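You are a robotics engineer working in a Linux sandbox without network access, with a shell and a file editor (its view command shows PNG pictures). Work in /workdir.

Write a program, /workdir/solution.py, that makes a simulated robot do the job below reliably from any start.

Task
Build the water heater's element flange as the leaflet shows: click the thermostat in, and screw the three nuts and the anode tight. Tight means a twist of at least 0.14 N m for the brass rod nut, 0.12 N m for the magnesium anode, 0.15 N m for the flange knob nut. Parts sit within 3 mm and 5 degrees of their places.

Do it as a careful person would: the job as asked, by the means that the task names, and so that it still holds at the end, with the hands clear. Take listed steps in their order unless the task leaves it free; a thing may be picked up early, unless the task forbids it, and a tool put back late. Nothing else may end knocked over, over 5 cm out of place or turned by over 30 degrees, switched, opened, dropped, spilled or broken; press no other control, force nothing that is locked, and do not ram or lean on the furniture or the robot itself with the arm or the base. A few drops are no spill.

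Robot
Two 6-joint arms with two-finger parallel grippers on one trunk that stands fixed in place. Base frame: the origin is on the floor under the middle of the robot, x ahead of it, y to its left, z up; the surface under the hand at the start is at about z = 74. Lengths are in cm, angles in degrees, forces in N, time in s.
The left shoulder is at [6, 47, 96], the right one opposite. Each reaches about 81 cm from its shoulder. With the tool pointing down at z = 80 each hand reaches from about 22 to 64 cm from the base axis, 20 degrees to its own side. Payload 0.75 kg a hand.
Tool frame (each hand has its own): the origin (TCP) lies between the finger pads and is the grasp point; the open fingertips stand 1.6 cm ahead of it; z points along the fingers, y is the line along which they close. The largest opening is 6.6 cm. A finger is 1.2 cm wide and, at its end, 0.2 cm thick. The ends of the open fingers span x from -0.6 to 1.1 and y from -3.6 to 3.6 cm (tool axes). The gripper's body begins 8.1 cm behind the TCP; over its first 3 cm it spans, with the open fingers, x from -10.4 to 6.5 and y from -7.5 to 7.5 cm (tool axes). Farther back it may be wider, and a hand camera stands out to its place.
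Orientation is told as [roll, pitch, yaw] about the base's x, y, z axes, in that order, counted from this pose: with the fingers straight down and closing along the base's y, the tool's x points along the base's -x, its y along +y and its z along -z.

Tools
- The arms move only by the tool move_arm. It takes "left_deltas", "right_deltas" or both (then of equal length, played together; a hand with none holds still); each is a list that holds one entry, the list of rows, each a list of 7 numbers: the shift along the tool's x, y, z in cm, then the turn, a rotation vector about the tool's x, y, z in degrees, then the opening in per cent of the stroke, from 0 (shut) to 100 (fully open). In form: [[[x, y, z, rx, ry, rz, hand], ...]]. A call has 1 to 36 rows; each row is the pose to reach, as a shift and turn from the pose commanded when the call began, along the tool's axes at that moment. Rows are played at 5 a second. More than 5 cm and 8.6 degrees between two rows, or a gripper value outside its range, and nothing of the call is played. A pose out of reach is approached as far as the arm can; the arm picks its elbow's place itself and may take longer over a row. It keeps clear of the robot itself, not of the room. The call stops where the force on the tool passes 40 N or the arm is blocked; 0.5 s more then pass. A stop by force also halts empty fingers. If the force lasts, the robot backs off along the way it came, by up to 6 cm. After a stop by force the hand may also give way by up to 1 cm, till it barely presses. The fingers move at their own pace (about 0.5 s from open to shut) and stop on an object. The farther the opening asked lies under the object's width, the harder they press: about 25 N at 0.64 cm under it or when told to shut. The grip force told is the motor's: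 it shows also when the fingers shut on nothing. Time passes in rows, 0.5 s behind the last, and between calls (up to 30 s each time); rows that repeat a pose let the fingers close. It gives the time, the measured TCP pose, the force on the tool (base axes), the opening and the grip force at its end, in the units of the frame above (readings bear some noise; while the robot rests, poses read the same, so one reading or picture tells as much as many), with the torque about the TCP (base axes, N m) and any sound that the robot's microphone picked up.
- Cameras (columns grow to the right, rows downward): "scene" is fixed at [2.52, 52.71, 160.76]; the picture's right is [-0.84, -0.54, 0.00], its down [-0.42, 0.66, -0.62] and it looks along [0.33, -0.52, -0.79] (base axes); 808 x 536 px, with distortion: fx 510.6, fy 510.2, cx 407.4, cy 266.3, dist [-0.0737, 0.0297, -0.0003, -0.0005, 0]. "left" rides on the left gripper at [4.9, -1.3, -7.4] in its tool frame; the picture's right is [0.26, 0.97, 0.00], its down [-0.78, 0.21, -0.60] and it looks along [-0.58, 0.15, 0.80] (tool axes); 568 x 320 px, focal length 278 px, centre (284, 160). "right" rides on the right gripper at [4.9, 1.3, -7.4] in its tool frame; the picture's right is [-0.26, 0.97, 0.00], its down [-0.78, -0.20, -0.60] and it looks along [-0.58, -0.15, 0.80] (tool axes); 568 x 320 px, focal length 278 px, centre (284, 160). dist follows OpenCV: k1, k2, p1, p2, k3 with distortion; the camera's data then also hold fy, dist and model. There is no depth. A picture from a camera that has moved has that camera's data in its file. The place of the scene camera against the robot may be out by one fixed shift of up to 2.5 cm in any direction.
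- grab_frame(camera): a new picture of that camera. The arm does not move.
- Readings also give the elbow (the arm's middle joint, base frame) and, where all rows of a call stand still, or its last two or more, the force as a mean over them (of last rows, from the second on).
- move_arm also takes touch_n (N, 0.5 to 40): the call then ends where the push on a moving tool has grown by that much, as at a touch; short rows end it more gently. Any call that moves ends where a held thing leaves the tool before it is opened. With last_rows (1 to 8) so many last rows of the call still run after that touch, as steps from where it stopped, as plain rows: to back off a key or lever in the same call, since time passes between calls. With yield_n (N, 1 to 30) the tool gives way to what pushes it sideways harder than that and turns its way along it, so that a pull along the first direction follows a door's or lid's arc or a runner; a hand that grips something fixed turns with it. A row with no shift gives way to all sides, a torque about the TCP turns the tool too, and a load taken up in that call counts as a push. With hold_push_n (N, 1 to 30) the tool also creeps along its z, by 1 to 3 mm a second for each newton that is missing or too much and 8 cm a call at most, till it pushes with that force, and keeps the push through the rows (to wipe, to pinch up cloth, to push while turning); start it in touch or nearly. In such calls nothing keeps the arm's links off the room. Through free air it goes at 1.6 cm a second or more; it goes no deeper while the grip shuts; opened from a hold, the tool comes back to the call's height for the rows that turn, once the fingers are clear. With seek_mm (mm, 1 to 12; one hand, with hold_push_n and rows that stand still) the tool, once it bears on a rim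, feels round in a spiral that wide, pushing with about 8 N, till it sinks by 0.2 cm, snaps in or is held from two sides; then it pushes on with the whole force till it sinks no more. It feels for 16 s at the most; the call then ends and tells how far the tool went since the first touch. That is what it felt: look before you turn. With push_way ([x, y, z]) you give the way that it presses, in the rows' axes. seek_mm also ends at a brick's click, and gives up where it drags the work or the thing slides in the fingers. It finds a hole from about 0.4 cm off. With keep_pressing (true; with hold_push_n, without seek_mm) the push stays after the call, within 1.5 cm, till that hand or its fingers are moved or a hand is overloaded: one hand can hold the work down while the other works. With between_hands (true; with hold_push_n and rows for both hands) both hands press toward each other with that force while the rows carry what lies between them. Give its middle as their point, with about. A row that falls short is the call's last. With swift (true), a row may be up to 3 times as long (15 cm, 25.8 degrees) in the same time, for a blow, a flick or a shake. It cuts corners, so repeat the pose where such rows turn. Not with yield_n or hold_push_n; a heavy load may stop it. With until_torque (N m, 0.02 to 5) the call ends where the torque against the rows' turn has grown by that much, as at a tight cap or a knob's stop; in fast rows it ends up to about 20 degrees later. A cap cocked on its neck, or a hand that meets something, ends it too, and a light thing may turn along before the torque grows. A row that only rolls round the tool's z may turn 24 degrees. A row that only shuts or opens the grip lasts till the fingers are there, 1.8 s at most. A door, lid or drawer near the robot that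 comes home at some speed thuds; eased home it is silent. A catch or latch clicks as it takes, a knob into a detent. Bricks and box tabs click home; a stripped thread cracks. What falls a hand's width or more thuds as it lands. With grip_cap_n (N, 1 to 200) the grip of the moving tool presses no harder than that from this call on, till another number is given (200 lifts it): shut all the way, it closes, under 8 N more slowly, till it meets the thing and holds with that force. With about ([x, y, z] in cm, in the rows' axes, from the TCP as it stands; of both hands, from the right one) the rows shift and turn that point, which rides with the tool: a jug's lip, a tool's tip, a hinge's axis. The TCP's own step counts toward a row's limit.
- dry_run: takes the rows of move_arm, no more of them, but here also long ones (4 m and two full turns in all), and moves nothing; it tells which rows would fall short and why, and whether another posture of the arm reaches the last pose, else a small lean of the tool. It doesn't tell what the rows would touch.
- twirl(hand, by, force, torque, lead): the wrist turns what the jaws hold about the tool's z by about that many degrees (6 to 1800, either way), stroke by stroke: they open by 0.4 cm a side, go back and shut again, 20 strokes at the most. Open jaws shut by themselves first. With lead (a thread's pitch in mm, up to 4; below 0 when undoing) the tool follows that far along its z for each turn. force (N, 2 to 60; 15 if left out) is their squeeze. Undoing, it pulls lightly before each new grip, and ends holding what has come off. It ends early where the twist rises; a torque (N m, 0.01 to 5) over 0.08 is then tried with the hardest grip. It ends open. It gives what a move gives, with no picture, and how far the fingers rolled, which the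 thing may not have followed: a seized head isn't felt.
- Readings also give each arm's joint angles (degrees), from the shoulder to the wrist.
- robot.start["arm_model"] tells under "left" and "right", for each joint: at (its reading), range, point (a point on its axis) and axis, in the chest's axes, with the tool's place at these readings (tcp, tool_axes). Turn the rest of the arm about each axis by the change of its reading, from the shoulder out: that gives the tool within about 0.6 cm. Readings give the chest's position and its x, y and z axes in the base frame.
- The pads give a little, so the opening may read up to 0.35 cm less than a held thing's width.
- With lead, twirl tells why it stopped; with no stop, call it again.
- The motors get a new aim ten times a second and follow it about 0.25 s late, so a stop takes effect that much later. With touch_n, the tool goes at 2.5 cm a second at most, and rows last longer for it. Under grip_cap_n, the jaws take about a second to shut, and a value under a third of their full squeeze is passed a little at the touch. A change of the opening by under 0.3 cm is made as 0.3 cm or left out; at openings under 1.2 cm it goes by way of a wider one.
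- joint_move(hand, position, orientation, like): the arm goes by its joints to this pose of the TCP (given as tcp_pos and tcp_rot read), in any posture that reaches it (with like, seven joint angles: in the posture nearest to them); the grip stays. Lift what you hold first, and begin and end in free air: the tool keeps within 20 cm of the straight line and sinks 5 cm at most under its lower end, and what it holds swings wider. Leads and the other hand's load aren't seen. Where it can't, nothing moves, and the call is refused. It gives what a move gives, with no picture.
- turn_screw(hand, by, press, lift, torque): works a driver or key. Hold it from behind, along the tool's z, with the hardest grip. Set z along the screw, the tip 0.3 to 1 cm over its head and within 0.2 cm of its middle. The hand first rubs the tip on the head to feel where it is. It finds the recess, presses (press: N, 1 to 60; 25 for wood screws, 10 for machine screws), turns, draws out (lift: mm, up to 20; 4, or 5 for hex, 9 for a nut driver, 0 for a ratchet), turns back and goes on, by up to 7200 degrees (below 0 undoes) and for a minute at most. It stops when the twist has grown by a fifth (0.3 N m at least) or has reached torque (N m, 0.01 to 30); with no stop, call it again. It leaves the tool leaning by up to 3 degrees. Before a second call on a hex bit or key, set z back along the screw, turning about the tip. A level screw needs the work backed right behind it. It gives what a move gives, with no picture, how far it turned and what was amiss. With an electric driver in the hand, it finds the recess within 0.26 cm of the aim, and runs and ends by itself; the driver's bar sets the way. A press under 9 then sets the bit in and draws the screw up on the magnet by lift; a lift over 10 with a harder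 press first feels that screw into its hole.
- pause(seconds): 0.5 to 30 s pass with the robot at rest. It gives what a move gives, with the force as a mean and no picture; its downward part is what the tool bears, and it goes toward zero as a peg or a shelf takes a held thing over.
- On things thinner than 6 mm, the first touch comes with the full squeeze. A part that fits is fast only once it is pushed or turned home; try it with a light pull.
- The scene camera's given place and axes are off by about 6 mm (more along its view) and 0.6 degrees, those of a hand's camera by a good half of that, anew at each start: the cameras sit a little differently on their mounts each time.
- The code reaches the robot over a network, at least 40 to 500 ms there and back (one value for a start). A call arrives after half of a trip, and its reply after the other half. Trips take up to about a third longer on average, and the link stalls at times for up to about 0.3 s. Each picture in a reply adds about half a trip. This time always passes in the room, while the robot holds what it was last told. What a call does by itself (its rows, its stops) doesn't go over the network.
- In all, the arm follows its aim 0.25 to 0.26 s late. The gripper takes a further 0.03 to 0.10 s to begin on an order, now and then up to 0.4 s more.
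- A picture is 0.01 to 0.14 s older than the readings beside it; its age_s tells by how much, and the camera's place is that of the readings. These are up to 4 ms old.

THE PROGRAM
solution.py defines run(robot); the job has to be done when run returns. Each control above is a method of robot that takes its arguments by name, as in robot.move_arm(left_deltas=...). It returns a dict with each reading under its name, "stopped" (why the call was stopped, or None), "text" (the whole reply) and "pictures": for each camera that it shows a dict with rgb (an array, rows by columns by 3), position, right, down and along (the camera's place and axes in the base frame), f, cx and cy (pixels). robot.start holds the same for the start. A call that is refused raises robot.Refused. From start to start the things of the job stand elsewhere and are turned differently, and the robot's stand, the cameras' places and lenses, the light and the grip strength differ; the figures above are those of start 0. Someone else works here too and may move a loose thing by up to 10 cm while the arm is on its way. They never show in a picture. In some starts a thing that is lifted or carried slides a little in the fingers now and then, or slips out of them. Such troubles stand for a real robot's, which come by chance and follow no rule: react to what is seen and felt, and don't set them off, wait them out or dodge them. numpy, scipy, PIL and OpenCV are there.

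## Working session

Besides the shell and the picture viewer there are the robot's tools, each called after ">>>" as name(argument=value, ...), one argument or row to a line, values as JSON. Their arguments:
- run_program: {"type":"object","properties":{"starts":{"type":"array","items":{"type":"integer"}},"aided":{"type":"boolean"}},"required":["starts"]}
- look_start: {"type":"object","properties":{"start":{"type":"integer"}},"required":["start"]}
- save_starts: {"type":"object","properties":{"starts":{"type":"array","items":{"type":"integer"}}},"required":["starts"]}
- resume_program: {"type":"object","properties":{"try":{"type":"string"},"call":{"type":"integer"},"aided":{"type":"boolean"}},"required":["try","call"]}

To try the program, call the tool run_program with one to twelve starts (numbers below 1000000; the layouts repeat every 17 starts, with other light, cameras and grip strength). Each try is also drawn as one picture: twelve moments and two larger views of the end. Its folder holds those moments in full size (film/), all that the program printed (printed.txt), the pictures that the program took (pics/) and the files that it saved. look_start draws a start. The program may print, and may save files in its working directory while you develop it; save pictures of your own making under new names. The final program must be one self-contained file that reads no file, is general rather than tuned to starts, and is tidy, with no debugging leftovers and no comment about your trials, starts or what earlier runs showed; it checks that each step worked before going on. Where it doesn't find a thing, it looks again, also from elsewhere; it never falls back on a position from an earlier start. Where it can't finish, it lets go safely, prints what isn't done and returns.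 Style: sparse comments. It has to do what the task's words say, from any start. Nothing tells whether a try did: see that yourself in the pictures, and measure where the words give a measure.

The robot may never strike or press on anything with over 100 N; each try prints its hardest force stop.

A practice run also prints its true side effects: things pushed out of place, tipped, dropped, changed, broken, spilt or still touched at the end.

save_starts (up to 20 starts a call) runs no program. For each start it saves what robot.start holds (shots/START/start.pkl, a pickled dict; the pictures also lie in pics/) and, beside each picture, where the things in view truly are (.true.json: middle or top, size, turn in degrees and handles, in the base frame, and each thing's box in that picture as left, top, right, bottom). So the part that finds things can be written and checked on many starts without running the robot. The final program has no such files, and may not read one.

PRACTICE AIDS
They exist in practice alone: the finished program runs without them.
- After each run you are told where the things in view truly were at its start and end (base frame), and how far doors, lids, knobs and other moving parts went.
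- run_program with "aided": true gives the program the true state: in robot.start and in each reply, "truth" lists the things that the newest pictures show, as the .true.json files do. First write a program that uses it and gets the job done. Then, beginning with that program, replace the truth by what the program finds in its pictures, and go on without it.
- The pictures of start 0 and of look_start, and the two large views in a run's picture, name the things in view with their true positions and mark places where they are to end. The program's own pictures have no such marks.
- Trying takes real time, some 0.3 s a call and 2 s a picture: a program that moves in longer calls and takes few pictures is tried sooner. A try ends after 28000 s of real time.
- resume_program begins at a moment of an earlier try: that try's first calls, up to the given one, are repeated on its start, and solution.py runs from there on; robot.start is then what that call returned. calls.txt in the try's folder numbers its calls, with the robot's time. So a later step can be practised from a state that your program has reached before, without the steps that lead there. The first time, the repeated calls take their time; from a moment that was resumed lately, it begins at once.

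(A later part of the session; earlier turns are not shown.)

```bash
cd /workdir; sed -n '/anode/,$p' runs/029_start68/notes.txt | cut -c1-260 | head -120
```

```text
===== anode 153.3
 158 #84/24 inspect anode right 0.85 err [-0.01 -0.05 -0.13] yaw -0.0/0.0 lean 0.2/0 [  6.97 -36.04  -0.08]
 158 #84/25 seen 0.85 err [-0.01 -0.05 -0.13] yaw -0.0/0.0 lean 0.2/0 [  6.97 -36.04  -0.08]
 158 #84/25 plan anode 0.93 right -10 40 50.00 [ 1.28 -3.04  5.45]
 164 #87/26 pre 0.81 err [-0.04 -0.   -0.07] yaw -0.0/0.0 lean 0.1/0
 170 #90/26 shut 2.00 [-0.25 -0.   -0.16  0.11  0.57  0.18]
 173 #92/27 held 0.80 err [-0.09 -0.    0.03] yaw -0.4/0.0 lean 0.2/0
 180 #96/29 over 0.79 err [0.13 0.01 0.01] yaw 60.1/60.0 lean 0.7/1 [ 0.24  0.34  3.61  0.5  -0.55  0.06]
 190 #102/31 align 0.84 err [0.15 0.02 0.01] yaw 59.8/60.0 lean 0.3/0 [ 0.08  0.02  1.21 -0.32 -0.02 -0.17]
 193 #103/31 plain [ 0.25  0.05  0.06  0.12 -0.04 -0.68] 2.0 F[0.8, 0.2, 6.6] M[-0.11, 0.26, 0.03]
 194 #106/33 check 0.80 err [-0.04  0.01  0.09] yaw 59.2/59.0 lean 0.6/1 [-0.02  0.04  0.1  -0.08  0.61 -0.83]
 200 #109/33 strokes left -20 70 40
 216 #116/35 turns 0.84 err [ 0.17  0.02 -0.19] yaw -0.0/59.0 lean 0.0/0 [ 1.37 -2.98  5.36] (312.24 0.70) (0.00 0.00) [0. 0. 0.] [ 0.14 -0.21  0.26]
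 221 #120/37 turns 0.90 err [ 0.12 -0.01 -0.04] yaw -0.0/59.0 lean 0.0/0 [ 1.32 -3.01  5.51] (325.43 0.73) (20.22 0.96) [-0.02 -0.01  0.03] [ 0.1  -0.15  0.41]
 241 #125/39 turns 0.87 err [ 0.03 -0.02 -0.06] yaw -0.0/128.0 lean 0.0/0 [ 1.33 -3.02  5.39] (311.56 0.70) (24.21 0.97) [ 0.   -0.09  0.02] [ 0.11 -0.14  0.33]
 261 #130/41 turns 0.88 err [ 0.04 -0.02 -0.06] yaw -0.0/202.0 lean 0.0/0 [ 1.34 -3.02  5.29] (305.62 0.69) (23.60 0.94) [-0.13 -0.14  0.06] [ 0.08 -0.16  0.31]
 282 #135/43 turns 0.86 err [ 0.04 -0.02 -0.03] yaw -0.0/-50.0 lean 0.0/0 [ 1.34 -3.02  5.22] (308.58 0.71) (29.34 0.95) [-0.04 -0.07  0.05] [ 0.11 -0.19  0.24]
 302 #140/45 turns 0.87 err [ 0.03 -0.01 -0.03] yaw -0.0/41.0 lean 0.0/0 [ 1.33 -3.01  5.12] (312.51 0.73) (32.24 0.98) [ 0.02 -0.18  0.07] [ 0.07 -0.15  0.38]
 322 #145/47 turns 0.87 err [ 0.03 -0.02 -0.02] yaw -0.0/114.0 lean 0.0/0 [ 1.33 -3.02  5.03] (304.30 0.73) (32.33 0.98) [ 0.02 -0.14  0.03] [ 0.08 -0.16  0.3 ]
 343 #150/49 turns 0.89 err [ 0.03 -0.01 -0.03] yaw -0.0/84.0 lean 0.0/0 [ 1.33 -3.01  5.02] (301.61 0.74) (30.27 0.98) [-0.1  -0.13  0.03] [ 0.08 -0.15  0.31]
 363 #155/51 turns 0.87 err [ 0.03 -0.03 -0.02] yaw -0.0/84.0 lean 0.0/0 [ 1.33 -3.03  5.03] (293.13 0.72) (35.45 0.93) [-0.1  -0.09  0.15] [ 0.1  -0.17  0.28]
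 383 #160/53 turns 0.88 err [ 0.04  0.05 -0.03] yaw -0.0/84.0 lean 0.0/0 [ 1.34 -3.05  5.02] (287.50 0.70) (33.81 0.97) [-0.09 -0.17  0.13] [ 0.13 -0.21  0.27]
 403 #165/55 turns 0.90 err [ 0.14  0.04 -0.03] yaw -0.0/83.0 lean 0.0/0 [ 1.34 -3.06  5.02] (281.51 0.69) (32.32 0.87) [-0.02 -0.19  0.18] [ 0.14 -0.23  0.08]
 424 #170/57 turns 0.87 err [ 0.04 -0.03 -0.03] yaw -0.0/83.0 lean 0.0/0 [ 1.34 -3.03  5.02] (294.61 0.72) (30.28 0.98) [-0.02 -0.16  0.11] [ 0.13 -0.19  0.25]
 444 #175/59 turns 0.87 err [ 0.03 -0.02 -0.03] yaw -0.0/83.0 lean 0.0/0 [ 1.33 -3.02  5.02] (296.80 0.73) (33.94 0.97) [-0.08 -0.2   0.16] [ 0.11 -0.15  0.31]
 464 #180/61 turns 0.86 err [ 0.04 -0.01 -0.05] yaw -0.0/83.0 lean 0.0/0 [ 1.34 -3.01  5.  ] (292.85 0.72) (31.31 0.95) [-0.16 -0.22  0.1 ] [ 0.1  -0.16  0.32]
 485 #185/63 turns 0.86 err [ 0.04 -0.01 -0.04] yaw -0.0/83.0 lean 0.0/0 [ 1.34 -3.01  5.01] (295.38 0.73) (32.22 0.98) [-0.2  -0.14  0.12] [ 0.11 -0.16  0.26]
 495 #188/63 twist 24.20 [-0.05  0.03  0.08] 1.97 F[-1.1, 0.4, 0.4] M[-0.22, 0.09, -0.16] stopped in row 9 (left hand): the torque grew by the amount asked; the commanded pose is now the measured one 
 501 #194/65 turns 0.89 err [ 0.14 -0.01 -0.03] yaw -0.0/62.0 lean 0.0/0 [ 1.34 -3.01  5.02] (297.05 0.70) (27.32 0.91) [-0.1  -0.06  0.11] [ 0.02 -0.15  0.89]
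 521 #199/67 turns 0.87 err [ 0.03  0.03 -0.04] yaw -0.0/61.0 lean 0.0/0 [ 1.33 -3.07  5.01] (283.04 0.70) (33.52 0.91) [-0.15 -0.12  0.11] [ 0.15 -0.25  0.33]
 542 #204/69 turns 0.85 err [ 0.12 -0.01 -0.04] yaw -0.0/61.0 lean 0.0/0 [ 1.32 -3.01  5.01] (296.49 0.73) (33.20 0.95) [-0.1  -0.12  0.15] [ 0.07 -0.15  0.27]
 562 #209/71 turns 0.87 err [ 0.04  0.   -0.05] yaw -0.0/61.0 lean 0.0/0 [ 1.34 -3.    5.  ] (295.07 0.72) (33.92 0.97) [-0.07 -0.17  0.07] [ 0.11 -0.15  0.22]
 570 #212/71 twist 2.54 [-0.07 -0.04  0.02] 2.0 F[-3.0, 6.3, -1.2] M[-0.18, -0.05, -0.3] stopped in row 4 (left hand): the torque grew by the amount asked; the commanded pose is now the measured one 
Attempt 1: the anode does not get tight
 577 #216/71 TROUBLE the anode does not get tight
 582 #220/72 strokes left -20 70 40
 586 #225/74 turns 0.85 err [ 0.05  0.   -0.07] yaw -0.0/61.0 lean 0.0/0 [ 1.35 -3.    4.98] (304.45 0.72) (0.00 0.00) [0. 0. 0.] [ 0.06 -0.14  0.6 ]
 591 #229/76 turns 0.88 err [ 0.03 -0.   -0.03] yaw -0.0/61.0 lean 0.0/0 [ 1.33 -3.    5.02] (299.35 0.71) (33.80 0.97) [ 0.   -0.01  0.1 ] [ 0.06 -0.14  0.72]
 611 #234/78 turns 0.88 err [ 0.04  0.   -0.05] yaw -0.0/61.0 lean 0.0/0 [ 1.34 -3.    5.  ] (290.89 0.71) (35.17 0.95) [-0.04 -0.1   0.14] [ 0.08 -0.16  0.2 ]
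 631 #239/80 turns 0.89 err [ 0.03 -0.   -0.03] yaw -0.0/61.0 lean 0.0/0 [ 1.33 -3.    5.02] (284.60 0.70) (33.99 0.97) [ 0.01 -0.11  0.11] [ 0.11 -0.15  0.13]
 639 #242/80 twist 2.59 [-0.03 -0.1   0.09] 2.0 F[-3.7, 6.7, -0.5] M[-0.14, -0.04, -0.23] stopped in row 4 (left hand): the torque grew by the amount asked; the commanded pose is now the measured one 
 646 #248/82 turns 0.87 err [ 0.04  0.   -0.02] yaw -0.0/61.0 lean 0.0/0 [ 1.34 -3.    5.03] (297.49 0.70) (32.09 0.97) [-0.02 -0.04  0.3 ] [ 0.06 -0.15  0.45]
 666 #253/84 turns 0.89 err [ 0.03 -0.   -0.05] yaw -0.0/61.0 lean 0.0/0 [ 1.33 -3.    5.  ] (288.67 0.71) (32.31 0.98) [-0.02 -0.09  0.18] [ 0.08 -0.14  0.2 ]
 687 #258/86 turns 0.90 err [ 0.04 -0.01 -0.04] yaw -0.0/61.0 lean 0.0/0 [ 1.34 -3.01  5.01] (290.43 0.72) (33.83 0.97) [-0.04 -0.14  0.14] [ 0.1  -0.18  0.17]
 694 #261/86 twist 1.92 [-0.09  0.    0.07] 2.0 F[-3.3, 6.4, -1.2] M[-0.17, -0.05, -0.3] stopped in row 4 (left hand): the torque grew by the amount asked; the commanded pose is now the measured one 
 701 #267/88 turns 0.87 err [ 0.15  0.01 -0.04] yaw -0.0/61.0 lean 0.0/0 [ 1.35 -2.99  5.01] (287.70 0.68) (32.02 0.97) [-0.   -0.05  0.3 ] [ 0.02 -0.15  0.65]
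 721 #272/90 turns 0.89 err [ 0.03  0.   -0.06] yaw -0.0/61.0 lean 0.0/0 [ 1.33 -3.    4.99] (286.51 0.71) (30.35 0.98) [ 0.01 -0.05  0.12] [ 0.06 -0.15  0.3 ]
 729 #275/90 twist 3.40 [-0.18 -0.04  0.14] 2.0 F[-3.1, 6.1, -1.7] M[-0.23, -0.03, -0.27] stopped in row 4 (left hand): the torque grew by the amount asked; the commanded pose is now the measured one 
 736 #281/92 turns 0.88 err [ 0.14 -0.   -0.03] yaw -0.0/62.0 lean 0.0/0 [ 1.34 -3.    5.02] (290.88 0.69) (32.74 0.94) [ 0.02 -0.02  0.34] [ 0.01 -0.15  0.82]
 756 #286/94 turns 0.90 err [ 0.04 -0.   -0.04] yaw -0.0/61.0 lean 0.0/0 [ 1.34 -3.    5.01] (282.65 0.70) (31.36 0.98) [ 0.02 -0.1   0.15] [ 0.07 -0.15  0.19]
 777 #291/96 turns 0.88 err [ 0.04  0.   -0.04] yaw -0.0/61.0 lean 0.0/0 [ 1.34 -3.    5.01] (284.36 0.70) (33.93 0.97) [-0.01 -0.11  0.11] [ 0.07 -0.14  0.17]
 784 #294/96 twist 5.82 [-0.19 -0.08  0.06] 1.99 F[-3.1, 4.9, -2.9] M[-0.02, -0.06, -0.23] stopped in row 4 (left hand): the torque grew by the amount asked; the commanded pose is now the measured one 
 791 #300/98 turns 0.87 err [ 0.04  0.   -0.04] yaw -0.0/61.0 lean 0.0/0 [ 1.34 -3.    5.01] (290.09 0.69) (34.32 0.93) [-0.04 -0.08  0.35] [ 0.06 -0.14  0.24]
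 811 #305/100 turns 0.89 err [ 0.04  0.   -0.05] yaw -0.0/61.0 lean 0.0/0 [ 1.34 -3.    5.  ] (290.72 0.72) (25.46 0.88) [-0.08 -0.    0.16] [ 0.08 -0.13  0.19]
 819 #308/100 twist 3.77 [-0.17 -0.    0.12] 2.0 F[-3.2, 5.9, -1.6] M[-0.14, 0.03, -0.25] stopped in row 4 (left hand): the torque grew by the amount asked; the commanded pose is now the measured one 
 826 #314/102 turns 0.88 err [ 0.14 -0.   -0.02] yaw -0.0/62.0 lean 0.0/0 [ 1.34 -3.    5.03] (287.46 0.68) (31.83 0.94) [-0.03 -0.03  0.28] [ 0.02 -0.15  0.71]
 846 #319/104 turns 0.89 err [ 0.03 -0.   -0.05] yaw -0.0/61.0 lean 0.0/0 [ 1.33 -3.    5.  ] (288.31 0.71) (31.33 0.98) [-0.07 -0.03  0.14] [ 0.07 -0.13  0.22]
 866 #324/106 turns 0.90 err [ 0.04  0.06 -0.04] yaw -0.0/61.0 lean 0.0/0 [ 1.34 -3.04  5.01] (273.52 0.67) (32.31 0.98) [-0.1  -0.05  0.05] [ 0.11 -0.19  0.22]
 874 #327/106 twist 3.38 [-0.2   0.03  0.09] 2.0 F[-3.4, 6.2, -2.2] M[-0.14, -0.1, -0.25] stopped in row 4 (left hand): the torque grew by the amount asked; the commanded pose is now the measured one 
 881 #333/108 turns 0.89 err [ 0.14 -0.1  -0.01] yaw -0.0/62.0 lean 0.0/0 [ 1.34 -3.    5.04] (298.24 0.70) (34.98 0.95) [-0.01 -0.    0.31] [ 0.01 -0.14  0.78]

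  File "solution.py", line 1973, in run
    try: main(robot)
         ~~~~^^^^^^^
  File "solution.py", line 2029, in main
    perform(cell,todo)
    ~~~~~~~^^^^^^^^^^^
  File "solution.py", line 2011, in perform
    print('=====',name,G['robot'].t); steps[name]()
                                      ~~~~~~~~~~~^^
  File "solution.py", line 1870, in <lambda>
    ("anode", lambda: screw_on(cell, "anode", on_flange(cell, BOSS)))]
                      ~~~~~~~~^^^^^^^^^^^^^^^^^^^^^^^^^^^^^^^^^^^^^^
  File "solution.py", line 1853, in screw_on
    persist(cell, lambda: screw_home(cell, part), 3)
    ~~~~~~~^^^^^^^^^^^^^^^^^^^^^^^^^^^^^^^^^^^^^^^^^
  File "solution.py", line 1826, in persist
    return action()
  File "solution.py", line 1853, in <lambda>
    persist(cell, lambda: screw_home(cell, part), 3)
                          ~~~~~~~~~~^^^^^^^^^^^^
  File "solution.py", line 1773, in screw_home
    turns = strokes.turns_left()
  File "solution.py", line 1719, in turns_left
    views = [cell.look(cell.other(self.arm)), cell.look(self.arm)]
             ~~~~~~~~~^^^^^^^^^^^^^^^^^^^^^^
  File "solution.py", line 956, in look
    view = self.snap(arm)
  File "solution.py", line 915, in snap
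    picture = self.robot.grab_frame(camera=arm.side)["pictures"][arm.side]
              ~~~~~~~~~~~~~~~~~~~~~^^^^^^^^^^^^^^^^^
  File "solution.py", line 1900, in g
    if s.t>LIMIT: raise TimeoutError('sim limit')
                  ^^^^^^^^^^^^^^^^^^^^^^^^^^^^^^^
TimeoutError: sim limit
```

```bash
cd /workdir; for s in 73 80; do echo "--- $s"; sed -n '/===== anode/,$p' runs/029_start$s/notes.txt | grep -v '^ *File\|^    \|^$' | sed -e 's/; the commanded pose.*//' -e 's/stopped in row/st/' | cut -c1-190 | head -38; done
```

```text
--- 73
===== anode 146.7
 153 #82/22 inspect anode right 0.82 err [-0.1  -0.03 -0.06] yaw 0.0/0.0 lean 0.2/0 [  6.87 -36.02  -0.01]
 153 #82/23 seen 0.82 err [-0.1  -0.03 -0.06] yaw 0.0/0.0 lean 0.2/0 [  6.87 -36.02  -0.01]
 153 #82/23 plan anode 0.93 right -10 40 50.00 [ 1.19 -3.01  5.45]
 159 #85/24 pre 0.76 err [-0.    0.05 -0.08] yaw -0.0/0.0 lean 0.2/0
 164 #88/24 shut 1.99 [ 0.11 -0.17  0.16  0.07 -0.31  0.12]
 168 #90/25 held 0.78 err [ 0.01 -0.01  0.04] yaw -0.5/0.0 lean 0.1/0
 174 #94/27 over 0.76 err [ 0.03 -0.04  0.03] yaw 60.0/60.0 lean 0.4/0 [-0.38 -0.18  3.33 -0.32  0.15  0.  ]
 183 #100/29 align 0.78 err [0.05 0.03 0.04] yaw 60.1/60.0 lean 0.6/0 [ 0.16  0.05  1.35 -0.56  0.05  0.11]
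 190 #105/31 align 0.78 err [0.08 0.04 0.16] yaw 59.9/60.0 lean 0.9/1 [ 0.01  0.02  1.06 -0.81  0.46 -0.1 ]
 193 #106/31 plain [ 0.17  0.03  0.19 -0.27  0.48 -0.61] 1.99 F[1.7, -0.4, 3.4] M[0.02, 0.24, 0.02]
 194 #109/33 check 0.82 err [-0.1   0.06  0.27] yaw 59.0/59.0 lean 0.9/1 [-0.03  0.05  0.27 -0.15  0.9  -0.96]
 197 #112/35 over 0.68 err [-0.28 -0.28  0.1 ] yaw 60.0/60.0 lean 2.6/1 [-0.61 -0.33  1.81 -1.59  2.07 -0.02]
 204 #117/37 align 0.70 err [-0.56 -0.44  0.08] yaw 60.0/60.0 lean 2.8/4 [-0.61 -0.4   1.29 -1.71  2.21  0.02]
 213 #123/39 align 0.62 err [-0.46 -0.34  0.07] yaw 59.5/58.0 lean 0.8/6 [ 0.22  0.17  1.17 -0.68 -0.4  -0.49]
 222 #129/41 align 0.67 err [-0.71 -0.51  0.11] yaw 59.9/59.0 lean 2.8/5 [-0.66 -0.38  1.22 -1.72  2.2  -0.08]
 231 #135/43 align 0.76 err [ 0.16  0.16 -0.55] yaw 59.8/58.0 lean 8.7/8 [ 2.2   1.68  0.75  5.04 -7.05 -0.15]
 234 #136/43 plain [ 2.15  1.66 -0.15  5.04 -6.98 -0.21] 1.99 F[0.5, 0.7, 0.6] M[-0.12, 0.08, 0.0]
 235 #139/45 check 0.83 err [ 0.19  0.1  -0.52] yaw 59.8/58.0 lean 7.4/7 [ 1.9   1.38 -0.84  4.15 -6.17 -0.21]
 239 #142/47 over 0.79 err [ 0.06  0.08 -0.55] yaw 59.7/58.0 lean 0.4/1 [-0.08 -0.02  2.05 -0.11  0.36 -0.31]
 248 #148/49 align 0.78 err [ 0.09  0.04 -0.61] yaw 59.9/59.0 lean 0.4/1 [ 0.13 -0.07  1.   -0.15  0.42 -0.1 ]
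 251 #149/49 plain [ 0.04  0.11  0.03  0.03  0.3  -0.06] 1.99 F[1.7, 1.6, 1.5] M[-0.12, 0.02, 0.01]
 252 #152/51 check 0.81 err [ 0.01  0.1  -0.66] yaw 59.9/59.0 lean 0.6/0 [-0.07 -0.   -0.56 -0.1   0.56 -0.09]
 257 #155/51 strokes left -10 70 40
 271 #162/53 turns 0.93 err [ 0.01 -0.   -0.24] yaw 0.0/59.0 lean 0.0/0 [ 1.11 -3.1   5.31] (303.68 0.69) (0.00 0.00) [0. 0. 0.] [-3.    0.55 -0.47]
 275 #166/55 turns 0.86 err [-0.02 -0.03 -0.13] yaw 0.0/59.0 lean 0.0/0 [ 1.08 -3.13  5.42] (296.60 0.67) (37.98 0.97) [-0.2  -0.19  0.1 ] [-2.99  0.55 -0.46]
 304 #172/57 turns 0.85 err [-0.03 -0.02 -0.02] yaw -0.0/194.0 lean 0.0/0 [ 1.17 -3.02  5.43] (312.90 0.71) (41.02 0.95) [-0.08 -0.2   0.04] [-3.01  0.62 -0.74]
 333 #178/59 turns 0.87 err [-0.07 -0.   -0.01] yaw -0.0/17.0 lean 0.0/0 [ 1.23 -3.    5.34] (308.22 0.70) (40.94 0.95) [-0.13 -0.18  0.08] [-2.98  0.65 -0.86]
 361 #184/61 turns 0.85 err [-0.07  0.   -0.23] yaw -0.0/204.0 lean 0.0/0 [ 1.23 -3.    5.12] (308.17 0.71) (41.94 0.98) [-0.2  -0.2   0.08] [-2.95  0.65 -0.87]
 390 #190/63 turns 0.85 err [-0.06  0.   -0.02] yaw -0.0/52.0 lean 0.0/0 [ 1.24 -3.    5.23] (292.30 0.71) (46.04 0.94) [-0.18 -0.35  0.03] [-2.94  0.66 -0.87]
 418 #196/65 turns 0.85 err [-0.01 -0.01  0.12] yaw -0.0/186.0 lean 0.0/0 [ 1.19 -3.01  5.27] (284.89 0.68) (39.21 0.93) [-0.2  -0.23 -0.04] [-3.    0.68 -0.8 ]
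 447 #202/67 turns 0.86 err [-0.06 -0.   -0.04] yaw -0.0/61.0 lean 0.0/0 [ 1.24 -3.    5.11] (298.85 0.70) (45.33 0.94) [-0.1  -0.11 -0.02] [-2.95  0.68 -0.89]
 475 #208/69 turns 0.86 err [-0.05  0.    0.  ] yaw -0.0/213.0 lean 0.0/0 [ 1.25 -3.    5.05] (286.80 0.70) (45.38 0.93) [-0.12 -0.06  0.03] [-2.94  0.67 -0.98]
 504 #214/71 turns 0.84 err [-0.   -0.   -0.04] yaw -0.0/81.0 lean 0.0/0 [ 1.2  -3.    5.01] (269.08 0.67) (47.29 0.95) [-0.05 -0.2   0.01] [-3.01  0.68 -0.83]
 532 #220/73 turns 0.84 err [ 0.1   0.01 -0.04] yaw -0.0/82.0 lean 0.0/0 [ 1.2  -2.99  5.01] (261.53 0.65) (46.32 0.95) [-0.13 -0.12  0.11] [-3.06  0.7  -0.54]
 542 #223/73 twist 28.02 [-0.01 -0.08  0.13] 1.99 F[-3.7, 5.2, 0.4] M[-0.33, -0.01, -0.26] st 9 (left hand): the torque grew by the amount asked
 547 #229/75 turns 0.86 err [ 0.1   0.01 -0.05] yaw -0.0/59.0 lean 0.0/0 [ 1.2  -2.99  5.  ] (266.10 0.64) (47.53 0.93) [-0.14 -0.18  0.3 ] [-3.08  0.71 -0.44]
 576 #235/77 turns 0.87 err [-0.06  0.01 -0.07] yaw -0.0/59.0 lean 0.0/0 [ 1.24 -2.99  4.98] (284.89 0.71) (47.93 0.94) [-0.11 -0.25  0.16] [-2.94  0.7  -0.96]
--- 80
===== anode 129.1
 136 #82/22 inspect anode right 0.81 err [-0.11 -0.04 -0.04] yaw -0.0/0.0 lean 0.1/0 [  6.87 -36.05   0.01]
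 136 #82/23 seen 0.81 err [-0.11 -0.04 -0.04] yaw -0.0/0.0 lean 0.1/0 [  6.87 -36.05   0.01]
 136 #82/23 plan anode 0.94 right 40 40 50.00 [ 1.29 -3.13  5.45]
 142 #85/24 pre 0.84 err [ 0.03 -0.1   0.01] yaw 0.1/0.0 lean 0.2/0
 146 #88/24 shut 2.01 [ 0.13  0.    0.17 -0.06 -0.32  0.13]
 149 #90/25 held 0.80 err [-0.03 -0.12  0.1 ] yaw 0.1/0.0 lean 0.4/0
 156 #94/27 over 0.69 err [-0.   -0.02  0.04] yaw 10.1/10.0 lean 0.8/0 [-0.38 -0.16  3.44 -0.47  0.6   0.14]
 160 #98/29 align 0.71 err [-0.17 -0.25  0.09] yaw 10.0/10.0 lean 2.0/0 [-0.37 -0.35  1.2  -1.46  1.34  0.03]
 168 #104/31 align 0.71 err [-0.25 -0.3   0.03] yaw 9.9/10.0 lean 2.2/2 [-0.43 -0.38  0.94 -1.27  1.81 -0.06]
 172 #108/33 align 0.64 err [-0.35 -0.54  0.08] yaw 10.0/10.0 lean 1.8/4 [-0.28 -0.47  1.29 -1.6   0.86 -0.01]
 176 #112/35 align 0.82 err [ 0.09 -0.    0.1 ] yaw 10.2/10.0 lean 5.4/6 [ 1.    1.16  1.24  3.92 -3.73  0.19]
 179 #113/35 plain [ 1.04  1.11 -0.17  3.86 -3.77  0.11] 2.01 F[0.3, 2.2, 0.7] M[-0.16, 0.08, 0.01]
 181 #116/37 check 0.84 err [ 0.07 -0.01  0.04] yaw 10.1/10.0 lean 5.4/5 [ 1.    1.13 -0.32  3.82 -3.8   0.08]
 184 #119/39 over 0.69 err [-0.36 -0.31  0.06] yaw 10.2/9.0 lean 2.3/2 [-0.58 -0.24  2.07 -1.01  2.08  0.18]
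 192 #125/41 align 0.63 err [-0.47 -0.59  0.14] yaw 9.9/9.0 lean 2.7/4 [-0.24 -0.64  1.15 -2.39  1.16 -0.09]
 196 #129/43 align 0.81 err [ 0.08 -0.04 -0.02] yaw 10.1/9.0 lean 6.1/6 [ 1.17  1.21  1.23  4.42 -4.24  0.09]
 201 #133/45 align 0.86 err [ 0.01 -0.05  0.07] yaw 9.9/8.0 lean 0.1/0 [ 0.04 -0.02  1.17  0.02 -0.1  -0.09]
 204 #134/45 plain [ 0.16  0.11  0.06  0.25 -0.31 -0.13] 2.01 F[2.3, 2.3, 5.0] M[-0.16, 0.25, 0.03]
 205 #137/47 check 0.86 err [ 0.03 -0.03 -0.02] yaw 9.8/8.0 lean 0.1/0 [ 0.04 -0.02  0.08 -0.14  0.03 -0.2 ]
 210 #140/47 strokes right 90 70 40
 230 #147/49 turns 0.92 err [ 0.02 -0.03 -0.09] yaw 0.0/8.0 lean 0.0/0 [ 1.32 -3.13  5.46] (303.11 0.69) (0.00 0.00) [0. 0. 0.] [ 0.25 -0.62 -0.2 ]
 249 #153/51 turns 0.82 err [ 0.03 -0.02 -0.12] yaw 0.0/8.0 lean 0.0/0 [ 1.33 -3.12  5.43] (303.94 0.70) (45.23 0.94) [ 0.   -0.03  0.07] [ 0.27 -0.64 -0.21]
 272 #158/53 turns 0.78 err [ 0.02 -0.03  0.03] yaw 0.0/11.0 lean 0.0/0 [ 1.32 -3.13  5.58] (306.26 0.71) (43.66 0.93) [-0.06  0.06  0.02] [ 0.25 -0.63 -0.21]
 295 #163/55 turns 0.82 err [ 0.13 -0.03 -0.65] yaw 0.0/10.0 lean 0.0/0 [ 1.33 -3.13  4.9 ] (291.31 0.68) (45.24 0.94) [-0.03  0.1  -0.01] [ 0.24 -0.62 -0.18]
 313 #168/57 turns 0.84 err [ 0.14 -0.03 -0.12] yaw 0.0/10.0 lean 0.0/0 [ 1.34 -3.14  5.43] (295.09 0.74) (47.40 0.93) [-0.04  0.09  0.01] [ 0.24 -0.63 -0.17]
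 324 #171/57 twist 69.83 [0.02 0.03 0.04] 2.01 F[-5.0, -6.4, -0.3] M[0.25, -0.15, 0.07] None 
 329 #176/59 turns 0.82 err [ 0.13 -0.03  0.09] yaw 0.0/-61.0 lean 0.0/0 [ 1.33 -3.13  5.54] (294.12 0.69) (44.49 0.93) [-0.07  0.01  0.01] [ 0.24 -0.63 -0.17]
 353 #181/61 turns 0.82 err [ 0.13 -0.02  0.1 ] yaw 0.0/-58.0 lean 0.0/0 [ 1.33 -3.12  5.55] (293.98 0.69) (44.76 0.93) [-0.03  0.03 -0.  ] [ 0.23 -0.63 -0.11]
 376 #186/63 turns 0.83 err [0.13 0.07 0.1 ] yaw 0.0/-59.0 lean 0.0/0 [ 1.33 -3.13  5.55] (293.53 0.69) (45.43 0.93) [-0.04  0.06  0.06] [ 0.23 -0.62 -0.09]
 399 #191/65 turns 0.82 err [0.13 0.08 0.09] yaw 0.0/-58.0 lean 0.0/0 [ 1.33 -3.12  5.54] (290.11 0.68) (44.79 0.93) [-0.02  0.09  0.01] [ 0.23 -0.63 -0.07]
 422 #196/67 turns 0.82 err [ 0.12  0.07 -0.03] yaw 0.0/-56.0 lean 0.0/0 [ 1.33 -3.13  5.42] (291.08 0.68) (46.45 0.95) [ 0.06  0.02 -0.  ] [ 0.23 -0.64 -0.07]
 446 #201/69 turns 0.81 err [0.14 0.07 0.12] yaw 0.0/-58.0 lean 0.0/0 [ 1.34 -3.13  5.57] (288.86 0.67) (45.69 0.95) [0.   0.11 0.03] [ 0.23 -0.64 -0.02]
 469 #206/71 turns 0.83 err [0.13 0.07 0.1 ] yaw 0.0/-59.0 lean 0.0/0 [ 1.33 -3.13  5.55] (290.90 0.68) (45.31 0.94) [0.01 0.1  0.04] [ 0.23 -0.66 -0.04]
 492 #211/73 turns 0.82 err [ 0.13  0.07 -0.6 ] yaw 0.0/-59.0 lean 0.0/0 [ 1.33 -3.13  4.85] (291.97 0.68) (44.67 0.93) [0.03 0.09 0.01] [ 0.22 -0.66 -0.05]
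 507 #215/75 turns 0.84 err [ 0.13  0.07 -0.44] yaw 0.0/-61.0 lean 0.0/0 [ 1.33 -3.14  5.01] (282.24 0.71) (48.49 0.95) [ 0.03  0.1  -0.03] [ 0.21 -0.66 -0.04]
 518 #218/75 twist 70.02 [-0.07  0.05  0.02] 2.01 F[-5.5, -6.5, -0.1] M[0.18, 0.09, 0.12] None 
 523 #223/77 turns 0.83 err [ 0.12  0.07 -0.06] yaw 0.0/229.0 lean 0.0/0 [ 1.32 -3.13  5.39] (289.81 0.68) (47.48 0.91) [ 0.04  0.02 -0.03] [ 0.22 -0.66 -0.06]
```

```bash
cd /workdir; for s in 75 76 77; do echo "--- $s"; sed -n '/===== knob/,$p' runs/029_start$s/notes.txt | grep -v '^ *File\|^    \|^$' | sed -e 's/; the commanded pose.*//' -e 's/stopped in row/st/' -e 's/ lean 0.0\/0//' -e 's/the torque grew by the amount asked/TQ/'| cut -c1-150 | head -48; done
```

```text
--- 75
===== knob nut 1 147.5
 154 #96/28 inspect knob right 0.80 err [-0.07 -0.09  0.01] yaw -0.0/37.0 [10.83 -9.39  0.01]
 154 #96/29 seen 0.80 err [-0.07 -0.09  0.01] yaw -0.0/37.0 [10.83 -9.39  0.01]
 154 #96/29 plan knob 0.78 right 40 34 20.00 [-12.7  -6.    0. ]
 161 #99/30 pre 0.64 err [-0.08 -0.09  0.02] yaw -0.0/37.0
 165 #102/30 shut 2.45 [-0.03  0.08  0.09  0.    0.15  0.04]
 167 #104/31 held 0.68 err [-0.04 -0.03 -0.01] yaw 0.0/36.0 lean 0.2/0
 172 #106/32 carried 0.62 err [-0.07 -0.03 -0.09] yaw -20.1/16.0 lean 0.1/0
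 185 #115/33 inspect knob right 0.77 err [-0.09 -0.08 -0.01] yaw -20.0/16.0 [-12.49  -5.78  -0.01]
 185 #115/34 seen 0.77 err [-0.09 -0.08 -0.01] yaw -20.0/16.0 [-12.49  -5.78  -0.01]
 185 #115/34 plan knob 0.90 left -10 34 -60.00 [0.   7.   4.57]
 194 #119/35 pre 0.00 err [ 0.15 -8.06 -0.01] yaw -20.0/17.0
Attempt 1: the knob is not where it was
 194 #119/35 TROUBLE the knob is not where it was
 204 #123/36 inspect knob right
 214 #127/37 inspect knob left 0.80 err [-0.12 -0.03 -0.01] yaw 0.0/17.0 lean 0.1/0 [-13.62   2.77  -0.01]
 214 #127/38 seen 0.80 err [-0.12 -0.03 -0.01] yaw 0.0/17.0 lean 0.1/0 [-13.62   2.77  -0.01]
 214 #127/38 plan knob 0.89 left 20 42 -70.00 [0.   7.   4.57]
 220 #130/39 pre 0.60 err [-0.05 -0.11 -0.03] yaw -0.0/17.0 lean 0.1/0
 224 #133/39 shut 2.45 [ 0.04 -0.05 -0.03 -0.33 -0.12  0.03]
 226 #135/40 held 0.54 err [ 0.05  0.02 -0.08] yaw 0.0/16.0 lean 2.9/0
 241 #139/42 over 0.68 err [ 0.01  0.03 -0.08] yaw -89.9/-74.0 lean 3.5/0 [ 0.23 -0.03  3.95 -3.24 -1.4   0.07]
 247 #144/44 align 0.68 err [ 0.01  0.06 -0.06] yaw -89.9/-74.0 lean 0.2/3 [ 0.11 -0.04  1.37  0.08 -0.16  0.13]
 253 #149/46 align 0.66 err [-0.02  0.06 -0.11] yaw -89.8/-74.0 lean 0.2/3 [ 0.09 -0.04  1.42  0.14 -0.14  0.15]
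 255 #150/46 plain [-0.02  0.1   0.05  0.3  -0.05  0.17] 2.45 F[-1.4, 2.1, 4.6] M[0.11, 0.1, -0.11]
 257 #153/48 check 0.61 err [ 0.04  0.03 -0.17] yaw -89.7/-74.0 lean 0.2/0 [ 0.04  0.03 -0.04  0.21 -0.07  0.32]
 261 #156/48 strokes left -50 70 34
 277 #162/50 turns 0.66 err [ 0.02  0.03 -0.17] yaw 0.0/-74.0 [0.02 7.03 4.53] (187.78 0.75) (148.05 0.76) [0. 0. 0.] [0.98 1.49 0.08]
 281 #166/52 turns 0.61 err [ 0.01  0.02 -0.12] yaw 0.0/-74.0 [0.01 7.02 4.58] (187.03 0.76) (134.54 0.70) [0.03 0.04 0.01] [ 0.98  1.54 -0.11]
 300 #171/54 turns 0.59 err [-0.    0.03 -0.11] yaw 0.0/62.0 [-0.    7.03  4.39] (174.32 0.71) (124.37 0.73) [ 0.1  -0.04  0.03] [ 0.96  1.52 -0.17]
 318 #176/56 turns 0.57 err [ 0.01  0.03 -0.11] yaw 0.0/195.0 [0.01 7.03 4.19] (175.20 0.72) (121.18 0.73) [ 0.06 -0.09  0.05] [ 0.99  1.52 -0.15]
 337 #181/58 turns 0.61 err [ 0.02  0.01 -0.12] yaw 0.0/-25.0 [0.02 7.01 3.98] (166.66 0.69) (119.88 0.80) [ 0.14  0.02 -0.03] [ 0.97  1.52 -0.1 ]
 349 #185/60 turns 0.57 err [ 0.05 -0.01 -0.06] yaw 0.0/-67.0 [0.05 6.99 3.84] (170.80 0.72) (119.76 0.77) [ 0.1   0.04 -0.02] [ 0.98  1.5  -0.15]
 360 #188/60 twist 70.54 [-0.18 -0.08 -0.3 ] 2.31 F[-7.5, 3.5, -0.1] M[-0.18, -0.23, 0.07] None 
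 366 #193/62 turns 0.61 err [ 0.    0.04 -0.07] yaw 0.0/220.0 [0.   7.04 3.83] (164.12 0.70) (131.91 0.74) [0.1  0.08 0.17] [ 0.96  1.55 -0.12]
 372 #196/64 turns 0.52 err [-0.    0.01 -0.08] yaw 0.0/188.0 [-0.    7.01  3.82] (163.17 0.70) (120.93 0.79) [0.19 0.08 0.03] [ 0.97  1.56 -0.09]
 380 #199/64 twist 25.57 [-0.02 -0.04 -0.1 ] 2.28 F[1.8, 0.6, 5.2] M[0.07, 0.35, -0.38] st 8 (left hand): TQ
 385 #205/66 turns 0.63 err [ 0.01  0.04 -0.07] yaw 0.0/172.0 [0.01 7.04 3.83] (163.24 0.70) (125.95 0.71) [ 0.05  0.03 -0.05] [ 0.94  1.54 -0.06]
 391 #208/66 twist 3.18 [-0.    0.01 -0.14] 2.45 F[-0.3, 1.5, 4.7] M[0.05, 0.23, -0.29] st 4 (left hand): TQ
 397 #214/68 turns 0.64 err [ 0.01  0.03 -0.07] yaw 0.0/173.0 [0.01 7.03 3.83] (162.62 0.70) (127.70 0.72) [ 0.05 -0.03 -0.05] [ 0.95  1.54 -0.05]
CHECKPOINT knob_nut_1 call 215
 423 #222/70 turns 0.73 err [ 0.02  0.05 -0.13] yaw 0.0/173.0 [0.02 7.05 3.77] (150.20 0.67) (151.33 0.78) [0. 0. 0.] [0.97 1.51 0.13]
 426 #226/72 turns 0.63 err [-0.01  0.06 -0.07] yaw 0.0/173.0 [-0.01  7.06  3.83] (155.61 0.70) (130.74 0.73) [0.02 0.05 0.14] [ 0.95  1.54 -0.05]
LADDER 0.14
 432 #229/72 twist 1.76 [-0.05  0.04  0.03] 2.45 F[0.7, 0.9, 5.1] M[0.05, 0.18, -0.22] st 3 (left hand): TQ
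 438 #235/74 turns 0.63 err [ 0.01  0.04 -0.07] yaw 0.0/173.0 [0.01 7.04 3.83] (156.56 0.71) (131.37 0.72) [-0.08 -0.07  0.01] [0.93 1.57 0.  ]
LADDER 0.3
 447 #238/74 twist 31.57 [-0.02 -0.03 -0.09] 2.28 F[1.3, 0.8, 5.2] M[0.16, 0.29, -0.37] st 10 (left hand): TQ
--- 76
===== knob nut 2 139.7
 145 #86/24 inspect knob right 0.63 err [-0.23  0.    0.08] yaw -4.3/-7.0 lean 90.0/90 [ 17.07 -24.41   0.38]
 150 #88/25 inspect knob right 0.66 err [-0.08 -0.21  0.07] yaw -7.4/-7.0 lean 90.0/90 [ 17.23 -24.56   0.37]
 150 #88/26 seen 0.66 err [-0.08 -0.21  0.07] yaw -7.4/-7.0 lean 90.0/90 [ 17.23 -24.56   0.37]
 150 #88/26 plan knob 0.53 right 0 135 -30.00 [ -1.74 -15.4    1.3 ]
 162 #91/27 pre 0.61 err [-0.21  0.06  0.06] yaw -7.7/-7.0 lean 90.0/90
 167 #94/27 shut 2.29 [ 0.15 -0.06  0.13  0.17 -0.1  -0.01]
 169 #96/28 held 0.47 err [-0.2   0.06  0.1 ] yaw -6.3/-7.0 lean 90.5/90
 174 #98/29 carried 0.58 err [-0.18  0.21  0.02] yaw -28.6/-29.0 lean 90.3/90
 187 #106/30 inspect knob right 0.69 err [-0.18 -0.11  0.09] yaw -32.0/-31.0 lean 90.0/90 [ -1.7  -15.68   1.29]
 190 #108/31 inspect knob right 0.69 err [-0.08 -0.25  0.13] yaw -26.8/-31.0 lean 90.0/90 [ -1.65 -15.91   1.33]
 190 #108/32 seen 0.69 err [-0.08 -0.25  0.13] yaw -26.8/-31.0 lean 90.0/90 [ -1.65 -15.91   1.33]
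 190 #108/32 plan knob 0.60 right 0 70 90.00 [ 0.   -7.    4.57]
 197 #111/33 pre 0.62 err [-0.01  0.09  0.12] yaw -31.2/-31.0 lean 90.0/90
 201 #114/33 shut 2.29 [-0.05  0.01 -0.07  0.08  0.    0.11]
 203 #116/34 held 0.62 err [-0.11  0.01  0.04] yaw -31.4/-31.0 lean 90.0/90
 213 #120/36 over 0.57 err [-0.03 -0.05 -0.08] yaw 90.1/113.0 lean 0.6/0 [ 0.07  0.06  3.85  0.54 -0.15  0.14]
 217 #124/38 align 0.62 err [ 0.05 -0.08 -0.09] yaw 90.0/113.0 lean 0.1/1 [-0.05  0.01  1.44 -0.09  0.01  0.05]
 220 #125/38 plain [-0.05 -0.14  0.05  0.03  0.05 -0.45] 2.29 F[-1.2, 0.6, 2.4] M[0.1, -0.08, 0.03]
 221 #128/40 check 0.69 err [-0.03 -0.09 -0.14] yaw 89.6/112.0 lean 0.1/0 [-0.03 -0.09 -0.01  0.06  0.05 -0.43]
 226 #131/40 strokes right 130 70 34
 244 #137/42 turns 0.67 err [ 0.03 -0.11 -0.17] yaw -0.0/112.0 [ 0.03 -7.11  4.53] (211.44 0.67) (216.54 0.70) [0. 0. 0.] [-1.18  1.43 -0.13]
 248 #141/44 turns 0.53 err [ 0.01 -0.21 -0.11] yaw 0.0/112.0 [ 0.01 -7.21  4.59] (213.50 0.68) (204.81 0.65) [ 0.03 -0.06  0.05] [-1.18  1.43 -0.05]
 267 #146/46 turns 0.55 err [-0.02 -0.17 -0.09] yaw -0.0/115.0 [ 0.01 -7.18  4.21] (200.68 0.63) (158.90 0.67) [-0.04  0.02  0.03] [-1.32  1.3  -1.  ]
 286 #151/48 turns 0.50 err [-0.08 -0.22 -0.07] yaw 0.0/-28.0 [ 0.01 -7.23  3.93] (191.97 0.62) (153.72 0.68) [ 0.2  -0.12  0.23] [-1.69  1.   -3.36]
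 297 #155/50 turns 0.53 err [ 0.   -0.1  -0.14] yaw 0.0/8.0 [ 0.   -7.03  3.76] (189.86 0.62) (151.11 0.65) [ 0.25 -0.05  0.21] [-1.89  0.78 -4.63]
 304 #158/50 twist 9.38 [ 0.19 -0.3   0.16] 2.29 F[-4.9, -1.7, -3.4] M[0.27, -0.11, -0.26] st 5 (right hand): TQ
 310 #164/52 turns 0.52 err [-0.06 -0.05 -0.1 ] yaw -0.0/3.0 [-0.04 -7.08  3.8 ] (188.46 0.64) (206.61 0.71) [0.1  0.03 0.13] [-1.87  0.79 -4.54]
 317 #167/52 twist 11.33 [ 0.18 -0.22  0.16] 2.29 F[-4.5, -1.3, -3.5] M[-0.01, -0.25, -0.26] st 5 (right hand): TQ
 323 #173/54 turns 0.48 err [-0.05 -0.08 -0.1 ] yaw -0.0/1.0 [-0.04 -7.11  3.8 ] (193.82 0.65) (208.22 0.71) [0.04 0.07 0.01] [-1.87  0.8  -4.57]
CHECKPOINT knob_nut_2 call 174
--- 77
===== knob nut 1 214.1
 221 #120/34 inspect knob right 0.72 err [ 0.02 -0.07 -0.03] yaw 0.0/62.0 [11.62 -3.07 -0.03]
 221 #120/35 seen 0.72 err [ 0.02 -0.07 -0.03] yaw 0.0/62.0 [11.62 -3.07 -0.03]
 221 #120/35 plan knob 0.40 right 80 50 40.00 [-10.7   8.    0. ]
 230 #123/36 pre 0.53 err [ 0.01 -0.19  0.06] yaw -0.0/62.0
 234 #126/36 shut 2.32 [ 0.12  0.11  0.05  0.33 -0.38 -0.12]
 236 #128/37 held 0.51 err [ 0.09 -0.05 -0.15] yaw 0.5/62.0 lean 2.9/0
 247 #131/38 carried 0.56 err [-0.01 -0.03 -0.07] yaw -40.1/21.0 lean 2.5/0
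 264 #139/39 inspect knob left 0.70 err [-0.07  0.04 -0.01] yaw -40.0/21.0 lean 0.1/0 [-10.77   8.05  -0.01]
 264 #139/40 seen 0.70 err [-0.07  0.04 -0.01] yaw -40.0/21.0 lean 0.1/0 [-10.77   8.05  -0.01]
 264 #139/40 plan knob 0.89 left 90 42 230.00 [0.   7.   4.57]
 273 #142/41 pre 0.60 err [-0.01 -0.17 -0.07] yaw -40.0/21.0 lean 0.1/0
 277 #145/41 shut 2.32 [ 0.09 -0.11 -0.08 -0.23 -0.32  0.46]
 279 #147/42 held 0.54 err [ 0.04 -0.07 -0.16] yaw -39.9/23.0 lean 3.3/1
 300 #153/44 over 0.59 err [ 0.06  0.03 -0.08] yaw 139.7/203.0 lean 3.5/1 [-0.08 -0.03  3.56 -2.89  1.95 -0.28]
 305 #157/46 align 0.60 err [ 0.09  0.06 -0.1 ] yaw 139.9/203.0 lean 0.1/4 [ 0.09  0.16  1.63  0.05 -0.09 -0.09]
 313 #162/48 align 0.58 err [ 0.02  0.07 -0.09] yaw 139.9/203.0 lean 0.1/4 [ 0.12  0.27  1.24  0.09 -0.03 -0.1 ]
 320 #167/50 align 0.58 err [ 0.   -0.02 -0.05] yaw 139.9/203.0 lean 0.1/4 [-0.1  -0.02  1.28  0.12 -0.06 -0.08]
 323 #168/50 plain [-0.09 -0.13  0.15  0.05 -0.17  0.02] 2.32 F[1.5, -0.3, 2.8] M[0.02, 0.06, -0.11]
 324 #171/52 check 0.60 err [ 0.04  0.04 -0.13] yaw 140.2/206.0 lean 0.2/0 [ 0.05  0.04 -0.    0.12 -0.14  0.18]
 330 #174/52 strokes left -70 70 42
 347 #180/54 turns 0.62 err [ 0.03  0.05 -0.13] yaw -0.0/206.0 [0.03 7.05 4.57] (153.01 0.71) (220.52 0.78) [0. 0. 0.] [-1.38  0.22  0.66]
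 351 #184/56 turns 0.57 err [-0.01  0.07 -0.13] yaw 0.0/206.0 [-0.01  7.07  4.57] (156.15 0.71) (179.61 0.71) [-0.16  0.1  -0.12] [-1.38  0.21  0.64]
 370 #189/58 turns 0.56 err [ 0.01  0.   -0.08] yaw 0.0/4.0 [0.01 7.   4.42] (154.54 0.71) (181.09 0.77) [-0.12 -0.01 -0.14] [-1.39  0.28  0.61]
 389 #194/60 turns 0.60 err [-0.01 -0.01 -0.09] yaw 0.0/138.0 [-0.01  6.99  4.21] (150.22 0.70) (173.97 0.76) [ 0.02 -0.09 -0.12] [-1.36  0.27  0.64]
 409 #199/62 turns 0.54 err [ 0.03  0.01 -0.07] yaw -0.0/-53.0 [0.03 7.01 4.03] (147.49 0.71) (176.36 0.81) [ 0.03 -0.13 -0.19] [-1.38  0.26  0.61]
 424 #203/64 turns 0.51 err [-0.    0.03 -0.04] yaw -0.0/218.0 [-0.    7.03  3.86] (144.75 0.72) (178.05 0.86) [ 0.04 -0.09 -0.05] [-1.4   0.24  0.55]
 436 #206/64 twist 70.85 [-0.23 -0.13  0.04] 2.29 F[-12.3, 7.6, 5.2] M[-0.17, 0.0, 0.09] None 
 441 #211/66 turns 0.53 err [ 0.01  0.07 -0.04] yaw -0.0/150.0 [0.01 7.07 3.86] (144.61 0.73) (185.31 0.79) [ 0.02 -0.1  -0.05] [-1.45  0.27  0.84]
 447 #214/68 turns 0.51 err [ 0.03  0.08 -0.03] yaw -0.0/104.0 [0.03 7.08 3.87] (142.56 0.72) (166.48 0.83) [ 0.13  0.05 -0.11] [-1.43  0.28  0.9 ]
 455 #217/68 twist 11.98 [-0.11 -0.15 -0.  ] 2.44 F[-1.1, 1.5, 5.0] M[-0.04, 0.07, -0.23] st 5 (left hand): TQ
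 460 #223/70 turns 0.55 err [-0.01  0.01 -0.09] yaw 0.0/92.0 [-0.01  7.01  3.81] (142.32 0.70) (190.35 0.79) [ 0.14 -0.08 -0.05] [-1.45  0.26  0.84]
 467 #226/70 twist 2.85 [-0.02 -0.35 -0.04] 2.29 F[-0.3, 2.2, 5.2] M[0.02, 0.07, -0.36] st 4 (left hand): TQ
 473 #232/72 turns 0.49 err [-0.04  0.04 -0.08] yaw -0.0/86.0 [-0.02  7.04  3.82] (141.54 0.71) (190.44 0.81) [ 0.12 -0.07  0.02] [-1.47  0.26  0.94]
CHECKPOINT knob_nut_1 call 233
```

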